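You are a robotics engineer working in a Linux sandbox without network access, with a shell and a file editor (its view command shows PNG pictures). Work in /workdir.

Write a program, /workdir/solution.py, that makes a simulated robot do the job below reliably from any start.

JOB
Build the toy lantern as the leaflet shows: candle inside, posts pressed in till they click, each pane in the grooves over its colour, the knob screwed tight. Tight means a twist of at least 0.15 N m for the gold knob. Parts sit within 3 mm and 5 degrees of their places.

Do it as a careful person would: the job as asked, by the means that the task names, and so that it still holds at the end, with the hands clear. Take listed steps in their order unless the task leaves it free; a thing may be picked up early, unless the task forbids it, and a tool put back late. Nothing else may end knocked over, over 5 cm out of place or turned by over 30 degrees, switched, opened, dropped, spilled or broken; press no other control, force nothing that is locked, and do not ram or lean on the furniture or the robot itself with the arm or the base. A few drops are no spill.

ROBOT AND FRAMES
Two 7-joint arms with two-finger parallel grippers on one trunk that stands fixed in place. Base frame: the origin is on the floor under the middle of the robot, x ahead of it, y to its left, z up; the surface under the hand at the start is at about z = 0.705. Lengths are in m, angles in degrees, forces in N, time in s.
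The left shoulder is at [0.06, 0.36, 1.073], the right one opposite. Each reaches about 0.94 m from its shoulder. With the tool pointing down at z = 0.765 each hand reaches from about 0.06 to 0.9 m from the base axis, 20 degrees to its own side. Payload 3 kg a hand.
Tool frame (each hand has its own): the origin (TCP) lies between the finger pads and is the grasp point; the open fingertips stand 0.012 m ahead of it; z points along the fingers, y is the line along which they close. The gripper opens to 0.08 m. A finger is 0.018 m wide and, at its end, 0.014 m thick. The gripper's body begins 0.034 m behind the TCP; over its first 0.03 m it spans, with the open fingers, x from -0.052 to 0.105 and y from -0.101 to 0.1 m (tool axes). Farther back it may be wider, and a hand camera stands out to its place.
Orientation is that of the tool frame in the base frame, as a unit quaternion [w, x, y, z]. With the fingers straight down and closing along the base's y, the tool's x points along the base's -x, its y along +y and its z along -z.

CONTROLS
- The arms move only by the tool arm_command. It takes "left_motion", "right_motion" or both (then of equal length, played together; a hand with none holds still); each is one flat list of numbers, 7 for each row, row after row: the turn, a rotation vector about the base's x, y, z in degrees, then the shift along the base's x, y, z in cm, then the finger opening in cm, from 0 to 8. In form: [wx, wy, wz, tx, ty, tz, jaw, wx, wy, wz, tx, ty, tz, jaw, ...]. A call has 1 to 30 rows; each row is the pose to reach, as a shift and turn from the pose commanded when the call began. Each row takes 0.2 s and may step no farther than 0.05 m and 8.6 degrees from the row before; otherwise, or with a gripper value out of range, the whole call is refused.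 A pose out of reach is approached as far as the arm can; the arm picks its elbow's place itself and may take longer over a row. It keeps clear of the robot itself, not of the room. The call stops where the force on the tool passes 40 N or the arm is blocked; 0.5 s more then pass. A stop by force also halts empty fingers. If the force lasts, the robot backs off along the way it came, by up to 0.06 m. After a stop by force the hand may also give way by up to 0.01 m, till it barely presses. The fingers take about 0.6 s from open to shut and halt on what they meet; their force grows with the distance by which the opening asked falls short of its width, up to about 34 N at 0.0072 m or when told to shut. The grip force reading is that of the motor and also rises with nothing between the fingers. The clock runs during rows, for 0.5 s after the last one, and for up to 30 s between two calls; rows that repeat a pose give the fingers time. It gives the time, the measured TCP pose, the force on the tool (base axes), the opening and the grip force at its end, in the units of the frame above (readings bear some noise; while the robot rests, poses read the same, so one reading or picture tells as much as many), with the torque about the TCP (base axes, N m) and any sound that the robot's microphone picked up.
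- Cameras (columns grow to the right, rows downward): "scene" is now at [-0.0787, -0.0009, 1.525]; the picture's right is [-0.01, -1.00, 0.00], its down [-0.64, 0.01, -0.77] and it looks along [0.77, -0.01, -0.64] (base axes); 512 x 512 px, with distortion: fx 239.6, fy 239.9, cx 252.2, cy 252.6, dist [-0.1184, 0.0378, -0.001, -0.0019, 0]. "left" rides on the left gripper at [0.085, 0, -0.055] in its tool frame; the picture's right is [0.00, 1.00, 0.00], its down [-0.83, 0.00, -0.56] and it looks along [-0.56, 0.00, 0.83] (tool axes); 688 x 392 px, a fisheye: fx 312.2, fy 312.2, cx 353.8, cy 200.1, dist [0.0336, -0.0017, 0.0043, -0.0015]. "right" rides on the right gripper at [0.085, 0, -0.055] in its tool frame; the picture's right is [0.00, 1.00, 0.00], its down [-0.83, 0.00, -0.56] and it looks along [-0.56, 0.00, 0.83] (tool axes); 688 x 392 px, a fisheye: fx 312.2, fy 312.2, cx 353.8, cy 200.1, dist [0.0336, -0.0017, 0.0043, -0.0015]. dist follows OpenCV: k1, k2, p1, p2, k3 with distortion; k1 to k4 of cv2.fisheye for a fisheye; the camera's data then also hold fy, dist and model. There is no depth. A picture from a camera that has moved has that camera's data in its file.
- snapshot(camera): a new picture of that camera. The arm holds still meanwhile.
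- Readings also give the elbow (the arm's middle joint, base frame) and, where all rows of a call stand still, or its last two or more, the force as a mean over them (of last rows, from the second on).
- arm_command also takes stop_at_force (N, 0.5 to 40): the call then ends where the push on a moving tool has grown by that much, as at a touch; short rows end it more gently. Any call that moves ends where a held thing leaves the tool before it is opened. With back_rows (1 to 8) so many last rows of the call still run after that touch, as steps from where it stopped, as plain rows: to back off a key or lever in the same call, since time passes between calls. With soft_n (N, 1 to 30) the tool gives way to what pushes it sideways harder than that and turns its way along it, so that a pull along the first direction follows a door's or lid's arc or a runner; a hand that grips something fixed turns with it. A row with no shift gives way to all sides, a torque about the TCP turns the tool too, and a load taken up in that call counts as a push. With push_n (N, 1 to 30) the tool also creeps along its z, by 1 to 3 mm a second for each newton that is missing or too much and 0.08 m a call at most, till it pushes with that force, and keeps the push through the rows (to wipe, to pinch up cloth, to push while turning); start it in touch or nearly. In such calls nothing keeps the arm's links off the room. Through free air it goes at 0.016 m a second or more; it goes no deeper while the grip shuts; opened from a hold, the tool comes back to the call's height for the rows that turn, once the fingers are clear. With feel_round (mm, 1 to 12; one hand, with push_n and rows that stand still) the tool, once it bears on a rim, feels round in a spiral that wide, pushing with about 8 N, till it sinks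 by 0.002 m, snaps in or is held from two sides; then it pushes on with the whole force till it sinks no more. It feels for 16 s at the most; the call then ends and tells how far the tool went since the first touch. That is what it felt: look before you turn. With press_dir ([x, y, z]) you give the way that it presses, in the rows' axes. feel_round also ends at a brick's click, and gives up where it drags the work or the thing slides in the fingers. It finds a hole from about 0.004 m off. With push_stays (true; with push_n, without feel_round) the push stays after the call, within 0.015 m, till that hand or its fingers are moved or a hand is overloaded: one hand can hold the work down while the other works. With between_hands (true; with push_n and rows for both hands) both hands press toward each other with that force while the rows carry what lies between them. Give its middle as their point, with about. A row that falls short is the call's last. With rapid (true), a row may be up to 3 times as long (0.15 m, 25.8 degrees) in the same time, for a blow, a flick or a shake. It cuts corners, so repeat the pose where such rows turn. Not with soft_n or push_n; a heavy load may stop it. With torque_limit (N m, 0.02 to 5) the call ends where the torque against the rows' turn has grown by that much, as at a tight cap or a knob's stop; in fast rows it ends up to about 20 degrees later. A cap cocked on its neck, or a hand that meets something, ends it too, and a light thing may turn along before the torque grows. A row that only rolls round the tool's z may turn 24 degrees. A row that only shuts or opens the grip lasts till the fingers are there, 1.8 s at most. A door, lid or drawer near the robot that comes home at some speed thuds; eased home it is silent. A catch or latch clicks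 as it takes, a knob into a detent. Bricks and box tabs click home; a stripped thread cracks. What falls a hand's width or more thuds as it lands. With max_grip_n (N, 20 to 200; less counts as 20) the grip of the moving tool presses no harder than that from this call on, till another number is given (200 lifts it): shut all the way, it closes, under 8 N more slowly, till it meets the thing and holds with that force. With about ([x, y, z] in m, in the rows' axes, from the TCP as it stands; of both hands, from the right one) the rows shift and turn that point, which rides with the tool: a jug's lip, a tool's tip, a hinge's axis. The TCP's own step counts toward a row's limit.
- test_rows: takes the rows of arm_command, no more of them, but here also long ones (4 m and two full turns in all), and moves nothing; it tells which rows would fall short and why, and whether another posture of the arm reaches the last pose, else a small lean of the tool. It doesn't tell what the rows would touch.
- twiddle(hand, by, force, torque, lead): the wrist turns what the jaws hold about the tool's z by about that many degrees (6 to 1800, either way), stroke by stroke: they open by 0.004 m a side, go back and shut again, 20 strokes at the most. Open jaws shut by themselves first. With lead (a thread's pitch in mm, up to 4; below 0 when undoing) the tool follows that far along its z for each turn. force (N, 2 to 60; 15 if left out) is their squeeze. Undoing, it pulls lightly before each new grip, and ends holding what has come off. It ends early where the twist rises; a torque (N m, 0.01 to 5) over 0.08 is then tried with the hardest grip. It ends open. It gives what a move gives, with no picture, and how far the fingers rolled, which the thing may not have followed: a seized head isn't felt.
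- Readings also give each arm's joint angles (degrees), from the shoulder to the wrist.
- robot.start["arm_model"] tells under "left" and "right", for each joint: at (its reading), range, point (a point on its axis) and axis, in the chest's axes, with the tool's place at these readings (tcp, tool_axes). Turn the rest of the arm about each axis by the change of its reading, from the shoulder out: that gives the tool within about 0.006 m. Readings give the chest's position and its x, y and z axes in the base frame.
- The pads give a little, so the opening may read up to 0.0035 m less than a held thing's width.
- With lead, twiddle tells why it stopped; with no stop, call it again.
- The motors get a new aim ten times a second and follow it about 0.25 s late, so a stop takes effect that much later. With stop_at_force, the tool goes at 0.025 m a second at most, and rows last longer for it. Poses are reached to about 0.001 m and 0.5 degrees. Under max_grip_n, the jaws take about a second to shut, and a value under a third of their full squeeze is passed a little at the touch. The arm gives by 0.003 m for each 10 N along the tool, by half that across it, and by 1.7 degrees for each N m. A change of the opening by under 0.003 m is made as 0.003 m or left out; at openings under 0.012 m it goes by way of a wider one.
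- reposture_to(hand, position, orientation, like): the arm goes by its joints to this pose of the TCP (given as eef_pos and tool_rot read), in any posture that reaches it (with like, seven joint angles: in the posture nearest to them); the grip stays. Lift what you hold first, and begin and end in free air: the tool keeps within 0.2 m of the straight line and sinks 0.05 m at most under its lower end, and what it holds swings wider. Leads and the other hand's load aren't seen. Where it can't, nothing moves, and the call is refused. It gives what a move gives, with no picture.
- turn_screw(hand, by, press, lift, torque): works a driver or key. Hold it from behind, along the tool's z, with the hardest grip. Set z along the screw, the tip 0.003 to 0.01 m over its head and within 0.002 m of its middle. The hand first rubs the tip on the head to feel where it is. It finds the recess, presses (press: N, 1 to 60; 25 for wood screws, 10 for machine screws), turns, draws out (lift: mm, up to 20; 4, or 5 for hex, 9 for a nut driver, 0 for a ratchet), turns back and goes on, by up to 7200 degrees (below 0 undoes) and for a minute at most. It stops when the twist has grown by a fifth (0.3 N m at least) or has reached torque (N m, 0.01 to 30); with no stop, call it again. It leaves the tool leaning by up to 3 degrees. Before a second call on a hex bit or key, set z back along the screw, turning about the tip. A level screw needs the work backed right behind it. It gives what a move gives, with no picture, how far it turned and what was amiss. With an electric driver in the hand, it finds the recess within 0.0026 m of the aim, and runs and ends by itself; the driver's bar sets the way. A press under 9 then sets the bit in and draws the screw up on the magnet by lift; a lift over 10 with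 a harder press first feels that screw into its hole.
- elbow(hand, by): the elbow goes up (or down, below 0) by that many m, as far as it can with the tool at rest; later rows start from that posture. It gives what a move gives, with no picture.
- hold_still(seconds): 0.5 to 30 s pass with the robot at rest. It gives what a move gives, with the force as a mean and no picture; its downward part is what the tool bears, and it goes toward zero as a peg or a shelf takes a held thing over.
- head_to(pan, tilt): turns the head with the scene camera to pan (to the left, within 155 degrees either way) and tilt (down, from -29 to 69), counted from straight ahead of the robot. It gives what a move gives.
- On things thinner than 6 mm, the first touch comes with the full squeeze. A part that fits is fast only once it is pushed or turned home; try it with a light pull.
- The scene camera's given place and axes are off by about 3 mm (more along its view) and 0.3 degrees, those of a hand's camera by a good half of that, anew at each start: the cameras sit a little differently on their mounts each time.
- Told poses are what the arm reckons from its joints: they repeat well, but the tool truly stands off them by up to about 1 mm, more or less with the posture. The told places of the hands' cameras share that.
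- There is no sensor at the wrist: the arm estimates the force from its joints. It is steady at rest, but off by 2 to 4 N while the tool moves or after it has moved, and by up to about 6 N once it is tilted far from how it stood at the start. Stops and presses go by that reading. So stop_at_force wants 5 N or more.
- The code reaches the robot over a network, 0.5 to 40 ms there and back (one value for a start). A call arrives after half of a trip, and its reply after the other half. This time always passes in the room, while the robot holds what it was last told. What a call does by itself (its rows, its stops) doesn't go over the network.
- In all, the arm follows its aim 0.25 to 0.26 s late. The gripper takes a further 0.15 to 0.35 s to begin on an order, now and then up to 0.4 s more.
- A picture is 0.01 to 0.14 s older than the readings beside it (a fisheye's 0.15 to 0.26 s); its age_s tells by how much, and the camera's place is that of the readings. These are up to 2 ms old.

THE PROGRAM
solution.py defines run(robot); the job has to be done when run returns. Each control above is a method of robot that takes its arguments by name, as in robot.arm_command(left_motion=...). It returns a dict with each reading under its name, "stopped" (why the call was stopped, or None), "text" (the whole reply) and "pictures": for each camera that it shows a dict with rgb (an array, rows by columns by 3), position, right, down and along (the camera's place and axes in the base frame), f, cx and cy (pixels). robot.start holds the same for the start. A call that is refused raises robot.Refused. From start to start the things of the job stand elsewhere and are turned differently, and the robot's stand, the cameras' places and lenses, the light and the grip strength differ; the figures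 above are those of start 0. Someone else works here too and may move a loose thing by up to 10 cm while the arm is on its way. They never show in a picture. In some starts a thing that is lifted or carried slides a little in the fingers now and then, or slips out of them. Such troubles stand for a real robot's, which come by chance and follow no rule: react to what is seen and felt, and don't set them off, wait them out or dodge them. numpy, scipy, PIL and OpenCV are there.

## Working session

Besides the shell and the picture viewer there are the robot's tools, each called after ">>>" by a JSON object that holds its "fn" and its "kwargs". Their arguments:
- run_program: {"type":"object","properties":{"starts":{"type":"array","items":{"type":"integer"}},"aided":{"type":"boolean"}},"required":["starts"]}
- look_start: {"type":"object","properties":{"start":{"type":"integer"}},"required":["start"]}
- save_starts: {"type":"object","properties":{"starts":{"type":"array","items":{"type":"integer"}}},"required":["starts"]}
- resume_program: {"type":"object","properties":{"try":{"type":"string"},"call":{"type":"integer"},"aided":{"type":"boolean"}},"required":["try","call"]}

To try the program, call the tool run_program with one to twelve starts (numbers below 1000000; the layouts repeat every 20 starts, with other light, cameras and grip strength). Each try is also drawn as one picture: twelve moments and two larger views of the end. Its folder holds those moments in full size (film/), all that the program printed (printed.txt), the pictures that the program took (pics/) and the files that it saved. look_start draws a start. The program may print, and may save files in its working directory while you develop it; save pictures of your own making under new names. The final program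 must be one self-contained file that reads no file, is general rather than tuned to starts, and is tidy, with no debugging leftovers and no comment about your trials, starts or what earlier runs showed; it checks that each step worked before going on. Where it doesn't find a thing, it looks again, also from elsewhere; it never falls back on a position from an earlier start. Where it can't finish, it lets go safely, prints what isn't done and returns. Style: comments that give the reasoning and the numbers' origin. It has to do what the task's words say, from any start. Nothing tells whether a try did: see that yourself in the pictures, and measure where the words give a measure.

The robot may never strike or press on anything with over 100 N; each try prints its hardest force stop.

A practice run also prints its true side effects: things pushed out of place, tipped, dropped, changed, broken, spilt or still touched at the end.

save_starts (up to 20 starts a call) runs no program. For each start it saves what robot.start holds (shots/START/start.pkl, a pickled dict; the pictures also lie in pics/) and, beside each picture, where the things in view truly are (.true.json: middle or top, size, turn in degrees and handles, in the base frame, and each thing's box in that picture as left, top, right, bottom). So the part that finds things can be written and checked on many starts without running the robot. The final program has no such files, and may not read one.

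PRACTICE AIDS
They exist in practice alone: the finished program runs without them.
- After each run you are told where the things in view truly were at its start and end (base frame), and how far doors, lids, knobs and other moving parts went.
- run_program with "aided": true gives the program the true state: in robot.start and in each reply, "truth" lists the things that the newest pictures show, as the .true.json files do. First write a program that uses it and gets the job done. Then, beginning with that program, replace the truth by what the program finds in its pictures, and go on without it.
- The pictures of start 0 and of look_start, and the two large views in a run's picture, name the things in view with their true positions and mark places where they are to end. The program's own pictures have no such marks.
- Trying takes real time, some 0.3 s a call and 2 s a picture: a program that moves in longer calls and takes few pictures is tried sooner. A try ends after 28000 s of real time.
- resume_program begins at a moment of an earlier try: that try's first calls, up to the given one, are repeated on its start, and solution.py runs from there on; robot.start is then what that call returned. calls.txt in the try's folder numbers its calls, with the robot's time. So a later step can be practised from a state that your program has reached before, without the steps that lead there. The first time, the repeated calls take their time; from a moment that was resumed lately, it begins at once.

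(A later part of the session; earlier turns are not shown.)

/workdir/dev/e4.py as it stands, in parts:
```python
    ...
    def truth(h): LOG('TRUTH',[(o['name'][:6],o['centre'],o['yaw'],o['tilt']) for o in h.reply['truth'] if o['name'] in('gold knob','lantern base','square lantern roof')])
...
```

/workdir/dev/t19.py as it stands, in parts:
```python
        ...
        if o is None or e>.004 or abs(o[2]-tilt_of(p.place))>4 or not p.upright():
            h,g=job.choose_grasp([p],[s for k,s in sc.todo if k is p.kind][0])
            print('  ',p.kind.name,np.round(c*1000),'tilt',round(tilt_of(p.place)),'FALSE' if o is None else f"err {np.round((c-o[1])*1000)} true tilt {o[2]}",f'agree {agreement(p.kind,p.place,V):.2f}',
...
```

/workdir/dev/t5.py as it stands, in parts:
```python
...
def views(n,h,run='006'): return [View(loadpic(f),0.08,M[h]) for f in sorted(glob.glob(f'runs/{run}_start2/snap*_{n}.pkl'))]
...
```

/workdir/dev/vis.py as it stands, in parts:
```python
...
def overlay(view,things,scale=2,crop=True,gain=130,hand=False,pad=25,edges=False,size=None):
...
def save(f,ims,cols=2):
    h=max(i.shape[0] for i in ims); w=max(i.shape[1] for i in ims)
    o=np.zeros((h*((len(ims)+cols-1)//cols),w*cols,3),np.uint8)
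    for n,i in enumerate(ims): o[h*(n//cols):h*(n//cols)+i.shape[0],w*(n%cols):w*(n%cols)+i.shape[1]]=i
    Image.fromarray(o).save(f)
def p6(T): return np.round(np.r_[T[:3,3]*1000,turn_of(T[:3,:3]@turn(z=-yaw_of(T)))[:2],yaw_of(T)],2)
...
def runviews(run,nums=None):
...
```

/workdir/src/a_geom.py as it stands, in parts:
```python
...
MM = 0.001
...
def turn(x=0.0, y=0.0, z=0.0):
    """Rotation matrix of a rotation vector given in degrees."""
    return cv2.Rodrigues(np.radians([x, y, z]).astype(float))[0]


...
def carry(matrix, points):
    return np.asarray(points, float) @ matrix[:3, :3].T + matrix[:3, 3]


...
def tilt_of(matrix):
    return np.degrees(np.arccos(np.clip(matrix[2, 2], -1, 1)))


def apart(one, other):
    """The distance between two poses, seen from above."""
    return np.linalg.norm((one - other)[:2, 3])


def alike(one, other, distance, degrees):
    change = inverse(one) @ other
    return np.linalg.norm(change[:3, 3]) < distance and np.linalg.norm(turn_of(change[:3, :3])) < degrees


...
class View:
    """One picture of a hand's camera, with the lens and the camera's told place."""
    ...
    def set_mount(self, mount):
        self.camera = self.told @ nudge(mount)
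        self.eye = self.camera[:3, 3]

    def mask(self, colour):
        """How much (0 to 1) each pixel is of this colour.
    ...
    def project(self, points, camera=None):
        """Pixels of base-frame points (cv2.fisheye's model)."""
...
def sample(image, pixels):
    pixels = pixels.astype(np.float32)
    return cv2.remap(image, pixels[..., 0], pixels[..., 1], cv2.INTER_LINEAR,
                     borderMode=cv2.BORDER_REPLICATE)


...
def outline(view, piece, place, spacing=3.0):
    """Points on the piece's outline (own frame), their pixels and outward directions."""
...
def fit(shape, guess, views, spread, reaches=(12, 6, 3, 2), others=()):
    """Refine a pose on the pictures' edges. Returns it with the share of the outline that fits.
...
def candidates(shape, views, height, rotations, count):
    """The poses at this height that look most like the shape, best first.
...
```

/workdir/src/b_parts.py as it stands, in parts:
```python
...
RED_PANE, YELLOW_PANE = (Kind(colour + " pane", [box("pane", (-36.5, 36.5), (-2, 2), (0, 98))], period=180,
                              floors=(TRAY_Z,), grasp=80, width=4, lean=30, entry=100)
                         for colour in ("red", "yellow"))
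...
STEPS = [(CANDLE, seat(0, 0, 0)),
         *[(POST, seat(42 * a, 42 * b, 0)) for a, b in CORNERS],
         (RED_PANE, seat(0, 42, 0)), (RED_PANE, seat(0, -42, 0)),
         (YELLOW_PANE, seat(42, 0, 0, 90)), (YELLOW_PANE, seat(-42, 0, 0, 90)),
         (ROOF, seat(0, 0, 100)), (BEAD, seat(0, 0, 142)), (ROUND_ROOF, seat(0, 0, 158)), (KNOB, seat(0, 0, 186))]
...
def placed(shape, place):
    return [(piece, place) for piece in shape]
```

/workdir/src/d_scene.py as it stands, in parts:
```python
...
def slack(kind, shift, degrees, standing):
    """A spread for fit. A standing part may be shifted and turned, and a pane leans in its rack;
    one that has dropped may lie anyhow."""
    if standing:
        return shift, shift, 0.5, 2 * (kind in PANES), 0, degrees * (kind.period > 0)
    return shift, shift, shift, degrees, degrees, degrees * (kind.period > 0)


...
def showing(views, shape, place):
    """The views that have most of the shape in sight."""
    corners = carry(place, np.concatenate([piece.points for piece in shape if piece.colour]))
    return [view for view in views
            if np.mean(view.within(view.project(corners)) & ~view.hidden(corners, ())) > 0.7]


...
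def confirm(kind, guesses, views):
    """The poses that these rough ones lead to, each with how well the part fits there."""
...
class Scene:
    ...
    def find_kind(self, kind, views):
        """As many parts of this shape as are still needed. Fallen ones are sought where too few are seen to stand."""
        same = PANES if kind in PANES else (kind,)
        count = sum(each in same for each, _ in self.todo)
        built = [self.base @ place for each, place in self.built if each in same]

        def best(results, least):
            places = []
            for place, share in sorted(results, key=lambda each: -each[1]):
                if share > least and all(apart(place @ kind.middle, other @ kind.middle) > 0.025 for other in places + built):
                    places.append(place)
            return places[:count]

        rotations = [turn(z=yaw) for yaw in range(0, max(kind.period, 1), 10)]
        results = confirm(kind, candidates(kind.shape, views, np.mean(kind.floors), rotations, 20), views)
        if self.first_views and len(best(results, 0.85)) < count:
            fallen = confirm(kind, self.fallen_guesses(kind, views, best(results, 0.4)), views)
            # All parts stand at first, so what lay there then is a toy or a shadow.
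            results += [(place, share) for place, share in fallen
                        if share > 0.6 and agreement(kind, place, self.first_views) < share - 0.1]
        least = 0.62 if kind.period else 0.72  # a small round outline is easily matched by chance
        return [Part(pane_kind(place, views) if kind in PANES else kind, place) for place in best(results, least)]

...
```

```bash
cd /workdir && python3 - <<'E'
f='/workdir/src/d_scene.py'; s=open(f).read()
s=s.replace('''        built = [self.base @ place for each, place in self.built if each in same]

        def best(results, least):
            places = []
            for place, share in sorted(results, key=lambda each: -each[1]):
                if share > least and all(apart(place @ kind.middle, other @ kind.middle) > 0.025 for other in places + built):
                    places.append(place)
''','''        built = [self.base @ place for each, place in self.built if each in same]

        def best(results, least):
            places = []
            for place, share in sorted(results, key=lambda each: -each[1]):
                if share > least and not any(alike(place @ kind.middle, other @ kind.middle, 25 * MM) for other in places + built):
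                    places.append(place)
''')
open(f,'w').write(s)
f='/workdir/src/a_geom.py'; s=open(f).read()
s=s.replace("def alike(one, other, distance, degrees):","def alike(one, other, distance, degrees=np.inf):")
open(f,'w').write(s)
E
sed -i 's/\[s for k,s in sc.todo if k is p.kind\]\[0\]/[s for k,s in STEPS if k is p.kind][0]/' dev/t19.py; time python3 dev/t19.py 027_start222 7 027_start228 3 027_start228 4; python3 dev/t17.py 025_start205 025_start208 025_start202
```

```text
== 027_start222 7 8 views 21 s
   red pane [819. -21. 759.] tilt 0 FALSE agree 0.68 right lean 0 edges False tooltilt 0 room 16
   MISSED yellow picture pane [ 0.582 -0.065  0.831] 95
== 027_start228 3 8 views 23 s
   red pane [ 612. -134.  747.] tilt 32 err [-1. -2. -0.] true tilt 32 agree 0.83 None
== 027_start228 4 8 views 24 s
   red pane [ 624. -139.  736.] tilt 51 err [-0. -2. -1.] true tilt 51 agree 0.84 None
real	1m9.404s
user	1m10.910s
sys	0m0.308s
Traceback (most recent call last):
  File "/workdir/dev/t17.py", line 13, in <module>
    sc=Scene(); sc.first_views=list(runviews(d,range(1,9)).values()); M={json.loads(l)[1]:json.loads(l)[3] for l in open(d+'/views.txt')}; [v.set_mount(np.array(M['right' if i<4 else 'left'])) for i,v in enumerate(sc.first_views)]; t0=time.time(); ok=sc.find_lantern(V); sc.find_parts(V); print('==',d[-12:],ok,round(time.time()-t0,1),'s')
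                                                                                                                                                                                                                                                                               ~~~~~~~~~~~~~^^^
  File "src_all", line 996, in find_parts
  File "src_all", line 985, in find_kind
  File "src_all", line 962, in fallen_guesses
  File "src_all", line 404, in tumbled
IndexError: index 5844353 is out of bounds for axis 0 with size 5842500
```

```bash
cd /workdir && sed -i 's/margin = 20  # cells, enough for half a pane.s diagonal and its band/margin = 24  # cells, enough for half a pane'"'"'s diagonal and its band/' src/a_geom.py && grep -n "margin = 24" src/a_geom.py && cat > dev/t21.py <<'E'
# first-survey statistics: share of the true parts and of the best false candidate, per kind
exec(open('/workdir/dev/vis.py').read())
TN={'candle':'toy candle','post':'lantern post','red pane':'picture pane','square roof':'square lantern roof','bead':'green lantern bead','round roof':'round lantern roof','knob':'gold knob'}
KINDS={k.name:k for k,_ in STEPS}
for d in [d for a in sys.argv[1:] for d in sorted(glob.glob(f'/workdir/runs/{a}*'))]:
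    V=list(runviews(d,range(1,9)).values()); M={json.loads(l)[1]:json.loads(l)[3] for l in open(d+'/views.txt')}
    [v.set_mount(np.array(M['right' if i<4 else 'left'])) for i,v in enumerate(V)]
    T=[(n,np.array(ce)) for l in open(d+'/truth.txt') for c,t in [json.loads(l)] if c<20 for n,ce,y,tl in t if ce]
    out=[]
    for name,tn in TN.items():
        K=KINDS[name]; R=confirm(K,candidates(K.shape,V,np.mean(K.floors),[turn(z=y) for y in range(0,max(K.period,1),10)],20),V)
        tr={tuple(np.round(c[:2],2)):c for n,c in T if n.endswith(tn)}
        best={}; false=0
        for p,s in R:
            k=[k for k,c in tr.items() if np.linalg.norm(c[:2]-p[:2,3])<.025]
            if k: best[k[0]]=max(best.get(k[0],(0,0)),(s,tilt_of(p)))
            else: false=max(false,s)
        out.append(f"{name[:6]} {len(best)}:{min(best.values(),default=(0,0))[0]:.2f}/{false:.2f}"+('T' if any(t>5 for s,t in best.values()) else ''))
    print(d[-8:],' '.join(out),flush=True)
E
(python3 dev/t21.py 028_ > /tmp/o1.txt & python3 dev/t21.py 024_ 027_ > /tmp/o2.txt; wait); cat /tmp/o1.txt /tmp/o2.txt
```

```text
390:    margin = 24  # cells, enough for half a pane's diagonal and its band
start301 candle 1:1.00/0.34 post 4:0.76/0.47 red pa 4:0.76/0.42 square 1:0.94/0.31 bead 1:1.00/0.59 round  1:1.00/0.44 knob 1:1.00/0.51
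start302 candle 1:0.94/0.44 post 4:0.97/0.40 red pa 4:0.80/0.51 square 1:0.91/0.30 bead 1:1.00/0.63 round  1:1.00/0.56 knob 1:1.00/0.54
start304 candle 1:0.95/0.33 post 4:0.87/0.37 red pa 4:0.73/0.56 square 1:0.93/0.33 bead 1:1.00/0.61 round  1:1.00/0.37 knob 1:0.95/0.62
start306 candle 1:0.99/0.47 post 4:0.84/0.34 red pa 4:0.82/0.51 square 1:0.93/0.40 bead 1:1.00/0.63 round  1:1.00/0.41 knob 1:1.00/0.51
start307 candle 1:0.97/0.47 post 4:0.93/0.46 red pa 4:0.68/0.60 square 1:0.92/0.38 bead 1:1.00/0.58 round  1:0.98/0.41 knob 1:0.96/0.55
start309 candle 1:1.00/0.50 post 4:0.91/0.33 red pa 4:0.90/0.57 square 1:0.93/0.31 bead 1:0.90/0.76 round  1:1.00/0.47 knob 1:0.98/0.55
start311 candle 1:0.96/0.40 post 4:0.95/0.32 red pa 4:0.78/0.58 square 1:0.84/0.29 bead 1:1.00/0.63 round  1:1.00/0.41 knob 1:0.95/0.56
start312 candle 1:0.98/0.28 post 4:0.74/0.44 red pa 4:0.79/0.47 square 1:0.93/0.26 bead 1:1.00/0.65 round  1:1.00/0.40 knob 1:0.98/0.53
start313 candle 1:0.96/0.30 post 4:0.83/0.41 red pa 4:0.80/0.54 square 1:0.94/0.23 bead 1:1.00/0.55 round  1:1.00/0.41 knob 1:0.98/0.51
start314 candle 1:0.99/0.46 post 4:0.94/0.39 red pa 4:0.77/0.58 square 1:0.90/0.31 bead 1:0.98/0.64 round  1:1.00/0.51 knob 1:1.00/0.51
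start101 candle 1:0.99/0.37 post 4:0.76/0.52 red pa 4:0.79/0.48 square 1:0.94/0.29 bead 1:1.00/0.54 round  1:1.00/0.41 knob 1:1.00/0.45
start102 candle 1:0.93/0.44 post 4:0.94/0.40 red pa 4:0.79/0.66 square 1:0.94/0.33 bead 1:1.00/0.64 round  1:1.00/0.46 knob 1:1.00/0.53
start103 candle 1:0.96/0.58 post 4:0.85/0.33 red pa 4:0.66/0.59 square 1:0.93/0.44 bead 1:0.96/0.59 round  1:1.00/0.42 knob 1:0.87/0.53
start104 candle 1:0.95/0.44 post 4:0.88/0.32 red pa 4:0.74/0.54 square 1:0.94/0.29 bead 1:1.00/0.56 round  1:1.00/0.44 knob 1:0.96/0.56
start105 candle 1:1.00/0.40 post 4:0.95/0.42 red pa 4:0.81/0.59 square 1:0.86/0.32 bead 1:1.00/0.52 round  1:1.00/0.40 knob 1:0.94/0.52
start106 candle 1:1.00/0.43 post 4:0.96/0.40 red pa 4:0.90/0.53 square 1:0.94/0.39 bead 1:1.00/0.57 round  1:1.00/0.42 knob 1:1.00/0.53
start107 candle 1:0.95/0.40 post 4:0.91/0.46 red pa 4:0.78/0.59 square 1:0.92/0.38 bead 1:1.00/0.49 round  1:0.99/0.36 knob 1:0.96/0.62
start119 candle 1:0.99/0.26 post 4:0.83/0.51 red pa 4:0.76/0.52 square 1:0.93/0.19 bead 1:1.00/0.50 round  1:1.00/0.30 knob 1:1.00/0.48
start220 candle 1:0.99/0.44 post 4:0.87/0.33 red pa 4:0.89/0.56 square 1:0.92/0.39 bead 1:1.00/0.55 round  1:1.00/0.47 knob 1:1.00/0.64
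start222 candle 1:0.93/0.41 post 4:0.94/0.38 red pa 4:0.83/0.67 square 1:0.89/0.33 bead 1:1.00/0.59 round  1:1.00/0.47 knob 1:1.00/0.56
start225 candle 1:1.00/0.43 post 4:0.95/0.35 red pa 4:0.85/0.54 square 1:0.87/0.32 bead 1:1.00/0.64 round  1:1.00/0.56 knob 1:0.89/0.48
start228 candle 1:0.97/0.38 post 4:0.89/0.36 red pa 4:0.87/0.56 square 1:0.91/0.35 bead 1:1.00/0.62 round  1:1.00/0.46 knob 1:0.94/0.56
```

```bash
cd /workdir && cat > dev/t22.py <<'E'
exec(open('/workdir/dev/vis.py').read())
def cover(kind,place,views):
    piece=kind.shape[0]; c=piece.points.mean(0); out=[]
    for v in showing(views,kind.shape,place):
        pts=carry(place,c+0.8*(outline(v,piece,place)[0]-c))
        out.append(sample(v.mask(piece.colour),v.project(pts)[None]).mean())
    return np.array(out)
TN={'red pane':'picture pane','bead':'green lantern bead','post':'lantern post'}
KINDS={k.name:k for k,_ in STEPS}
for d in [d for a in sys.argv[1:] for d in sorted(glob.glob(f'/workdir/runs/{a}*'))]:
    V=list(runviews(d,range(1,9)).values()); M={json.loads(l)[1]:json.loads(l)[3] for l in open(d+'/views.txt')}
    [v.set_mount(np.array(M['right' if i<4 else 'left'])) for i,v in enumerate(V)]
    T=[(n,np.array(ce)) for l in open(d+'/truth.txt') for c,t in [json.loads(l)] if c<20 for n,ce,y,tl in t if ce]
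    for name,tn in TN.items():
        K=KINDS[name]; R=confirm(K,candidates(K.shape,V,np.mean(K.floors),[turn(z=y) for y in range(0,max(K.period,1),10)],20),V)
        tr=[c for n,c in T if n.endswith(tn)]; o=[]
        for p,s in sorted(R,key=lambda e:-e[1]):
            t=any(np.linalg.norm(c[:2]-p[:2,3])<.025 for c in tr)
            if (t and s<.85) or (not t and s>.52): c=cover(K,p,V); o.append(f"{'T' if t else 'F'+str(np.round(p[:2,3]*1000).astype(int).tolist())} {s:.2f} c{c.mean():.2f}/{len(c)}")
        print(d[-3:],name,' | '.join(o),flush=True)
E
(python3 dev/t22.py 028_start307 028_start309 028_start304 028_start312 > /tmp/o1.txt & python3 dev/t22.py 024_start102 024_start103 027_start222 024_start101 > /tmp/o2.txt; wait); cat /tmp/o1.txt /tmp/o2.txt
```

```text
307 red pane T 0.72 c0.61/3 | T 0.68 c0.90/3 | F[722, -30] 0.60 c0.70/4
307 bead F[756, -234] 0.58 c0.84/6 | F[701, -494] 0.53 c0.85/6
307 post 
309 red pane F[674, -475] 0.57 c0.84/4 | F[689, 59] 0.56 c0.69/5 | F[696, -650] 0.55 c0.59/3 | F[719, -473] 0.55 c0.73/4
309 bead F[666, -591] 0.76 c0.57/4 | F[737, -592] 0.53 c0.59/4
309 post 
304 red pane T 0.85 c0.88/4 | T 0.73 c0.70/5 | F[800, 33] 0.56 c0.70/4
304 bead F[844, -157] 0.61 c0.86/4 | F[840, -649] 0.58 c0.57/1 | F[803, -449] 0.58 c0.88/4 | F[770, -646] 0.55 c0.65/2
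304 post 
312 red pane T 0.84 c0.94/3 | T 0.79 c0.75/6
312 bead F[853, -448] 0.65 c0.87/3 | F[852, -658] 0.55 c0.67/1
312 post T 0.85 c0.93/3 | T 0.84 c0.86/3 | T 0.82 c0.91/3 | T 0.74 c0.94/3
102 red pane T 0.82 c0.64/6 | T 0.79 c0.85/3 | F[820, -22] 0.66 c0.70/4
102 bead F[754, -497] 0.64 c0.82/5
102 post 
103 red pane T 0.66 c0.47/3 | F[684, 154] 0.59 c0.72/4 | F[642, -596] 0.55 c0.55/3 | F[642, -597] 0.54 c0.56/3
103 bead F[685, -541] 0.59 c0.75/5 | F[613, -539] 0.56 c0.66/5 | F[655, -355] 0.52 c0.97/5
103 post T 0.85 c0.91/4
222 red pane T 0.84 c0.63/6 | T 0.83 c0.85/3 | T 0.83 c0.77/5 | F[819, -21] 0.67 c0.69/4
222 bead F[753, -496] 0.59 c0.83/5
222 post 
101 red pane T 0.84 c0.86/5 | T 0.80 c0.91/3 | T 0.79 c0.83/6
101 bead F[850, -548] 0.54 c0.90/3
101 post T 0.80 c0.94/4 | T 0.76 c0.91/3
```

```bash
cd /workdir && cat > dev/t23.py <<'E'
exec(open('/workdir/dev/vis.py').read())
ims=[]
for d in [d for a in sys.argv[1:] for d in sorted(glob.glob(f'/workdir/runs/{a}*'))]:
    V=list(runviews(d,range(1,9)).values()); M={json.loads(l)[1]:json.loads(l)[3] for l in open(d+'/views.txt')}
    [v.set_mount(np.array(M['right' if i<4 else 'left'])) for i,v in enumerate(V)]
    K=RED_PANE; R=confirm(K,candidates(K.shape,V,np.mean(K.floors),[turn(z=y) for y in range(0,max(K.period,1),10)],20),V)
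    R=sorted(R,key=lambda e:-e[1])[:5]
    for p,s in R:
        seen=showing(V,K.shape,p); oth=[e for q,_ in R if q is not p for e in placed(K.shape,q)]
        a=[fit(K.shape,p,[v],slack(K,4,6,True),(6,3,2))[1] for v in seen]; b=[fit(K.shape,p,[v],slack(K,4,6,True),(6,3,2),oth)[1] for v in seen]
        print(p6(p),round(s,2),np.round(a,2),np.round(b,2))
    p=R[3][0]
    for v in showing(V,K.shape,p)[:3]:
        ims.append(overlay(v,[(K.shape,p)],size=250,gain=150))
        w=View.__new__(View); w.__dict__=dict(v.__dict__); w.rgb=np.dstack([v.mask('pane')]*3); ims.append(overlay(w,[(K.shape,p)],size=250,gain=200))
save('/tmp/a.png',ims,6)
E
python3 dev/t23.py 024_start103 028_start307 028_start304
```

```text
[ 471.43 -161.45  709.94    0.      0.57   89.67] 0.96 [0.97 0.85 0.95 0.69 0.79] [0.97 0.85 0.95 0.69 0.79]
[ 529.68 -161.38  709.67    0.      1.91   89.97] 0.94 [0.92 0.95 0.81 0.78 0.79 0.72] [0.92 0.95 0.81 0.78 0.79 0.72]
[ 410.73 -162.06  709.92    0.      1.08   89.7 ] 0.89 [0.91 0.86 0.57] [0.91 0.86 0.57]
[ 348.37 -149.7   710.01    0.03    2.7    88.83] 0.66 [0.52 0.81 0.52] [0.52 0.81 0.52]
[684.07 154.04 709.92   0.25   6.37  85.47] 0.59 [0.38 0.46 0.72 0.42] [0.38 0.46 0.72 0.42]
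[ 582.05 -308.87  710.5     0.      0.7    89.33] 1.0 [0.73 0.92 1.   0.74 0.77 1.  ] [0.73 0.92 1.   0.74 0.77 1.  ]
[ 519.43 -308.56  710.23   -0.01    2.81   90.35] 0.92 [0.89 0.62 0.93 0.91 0.62 0.77] [0.89 0.62 0.93 0.91 0.62 0.77]
[ 403.89 -306.18  710.     -0.      0.09   91.02] 0.72 [0.54 0.9  0.47] [0.54 0.9  0.47]
[ 461.57 -308.51  717.29    0.93    0.57   89.5 ] 0.68 [0.69 0.86 0.5 ] [0.69 0.86 0.5 ]
[721.92 -30.09 710.03  -0.34   6.5   95.98] 0.6 [0.7  0.35 0.51 0.26] [0.7  0.35 0.51 0.26]
[ 500.1  -259.35  710.01   -0.      1.03   90.21] 0.88 [0.81 0.72 0.89 0.87 0.49 0.71] [0.81 0.72 0.89 0.87 0.49 0.71]
[ 558.8  -258.06  709.83    0.01    1.98   89.43] 0.87 [0.77 0.79 0.95 0.62 0.71 0.61] [0.7  0.79 0.95 0.64 0.71 0.61]
[ 681.4  -259.16  710.12   -0.      0.53   90.57] 0.85 [0.84 0.85 0.73 0.67] [0.84 0.85 0.73 0.67]
[ 622.74 -259.91  710.04    0.     -0.1    91.36] 0.73 [0.71 0.64 0.74 0.58 0.55] [0.85 0.64 0.74 0.58 0.55]
[800.02  32.56 709.96  -0.05   2.28  92.63] 0.56 [0.54 0.26 0.58 0.3 ] [0.54 0.26 0.58 0.3 ]
```

View /tmp/a.png

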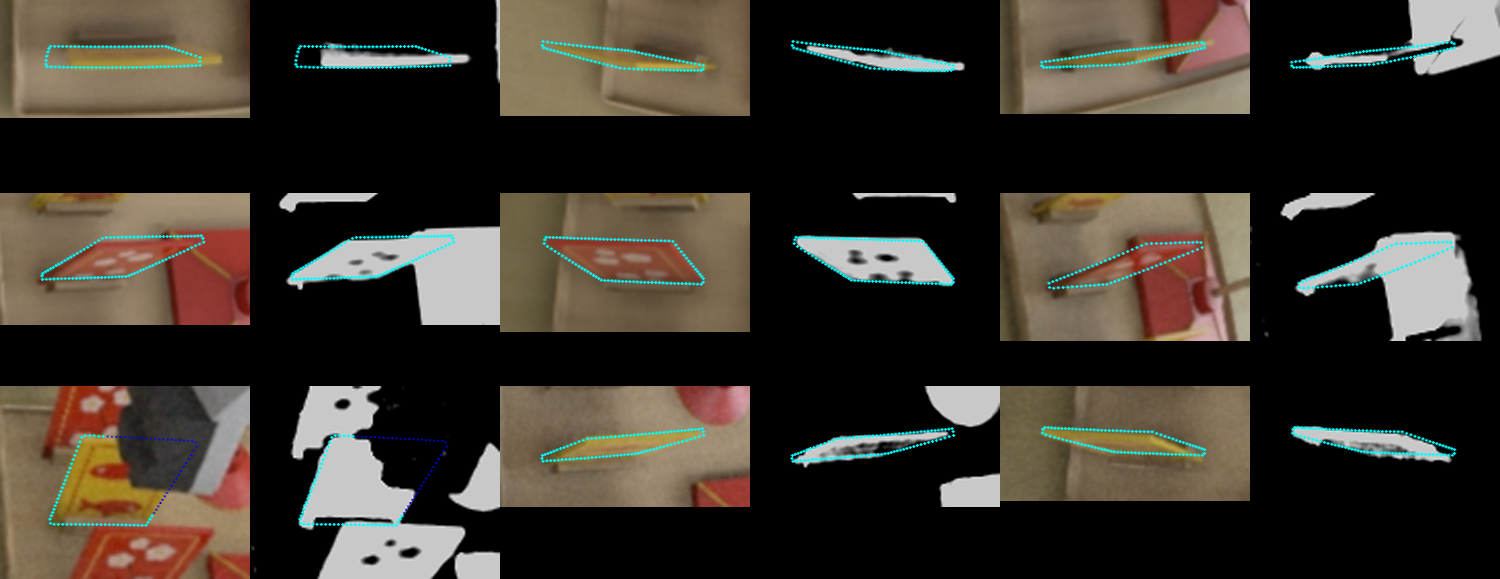

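```bash
cd /workdir && wc -l src/*.py && ls dev runs | head -120
```

```text
  413 src/a_geom.py
   84 src/b_parts.py
  242 src/c_hand.py
  272 src/d_scene.py
  540 src/e_job.py
 1551 total
dev:
brief.py
build.sh
cam.py
e1.py
e10.py
e2.py
e3.py
e4.py
e5.py
e6.py
e7.py
e8.py
e9.py
gripdata.py
hooks.py
knobtruth.py
lib0.py
mont.py
moves.py
none.py
resume.py
show.py
showfit.py
story.py
t1.py
t10.py
t11.py
t12.py
t13.py
t14.py
t15.py
t16.py
t17.py
t18.py
t19.py
t2.py
t20.py
t21.py
t22.py
t23.py
t3.py
t4.py
t5.py
t6.py
t7.py
t8.py
t9.py
vis.py

runs:
002_start2
003_start2
004_start2
004_start5
005_start2
006_start2
007_start2
008_start2
009_start2
010_start2
011_start2
012_start2
013_start2
014_start2
015_start0
016_start21
016_start23
016_start24
016_start25
016_start26
016_start27
016_start28
016_start29
016_start30
016_start31
017_start40
017_start43
018_start40
018_start43
019_start43
020_start44
020_start45
020_start46
020_start47
020_start48
020_start49
020_start56
020_start63
021_start47
022_start101
022_start103
022_start116
023_start101
023_start103
023_start116
024_start101
024_start102
024_start103
024_start104
024_start105
024_start106
024_start107
024_start119
025_start200
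025_start202
025_start204
025_start205
025_start208
025_start210
026_start200
027_start220
027_start222
027_start225
027_start228
028_start301
028_start302
028_start304
028_start306
028_start307
```

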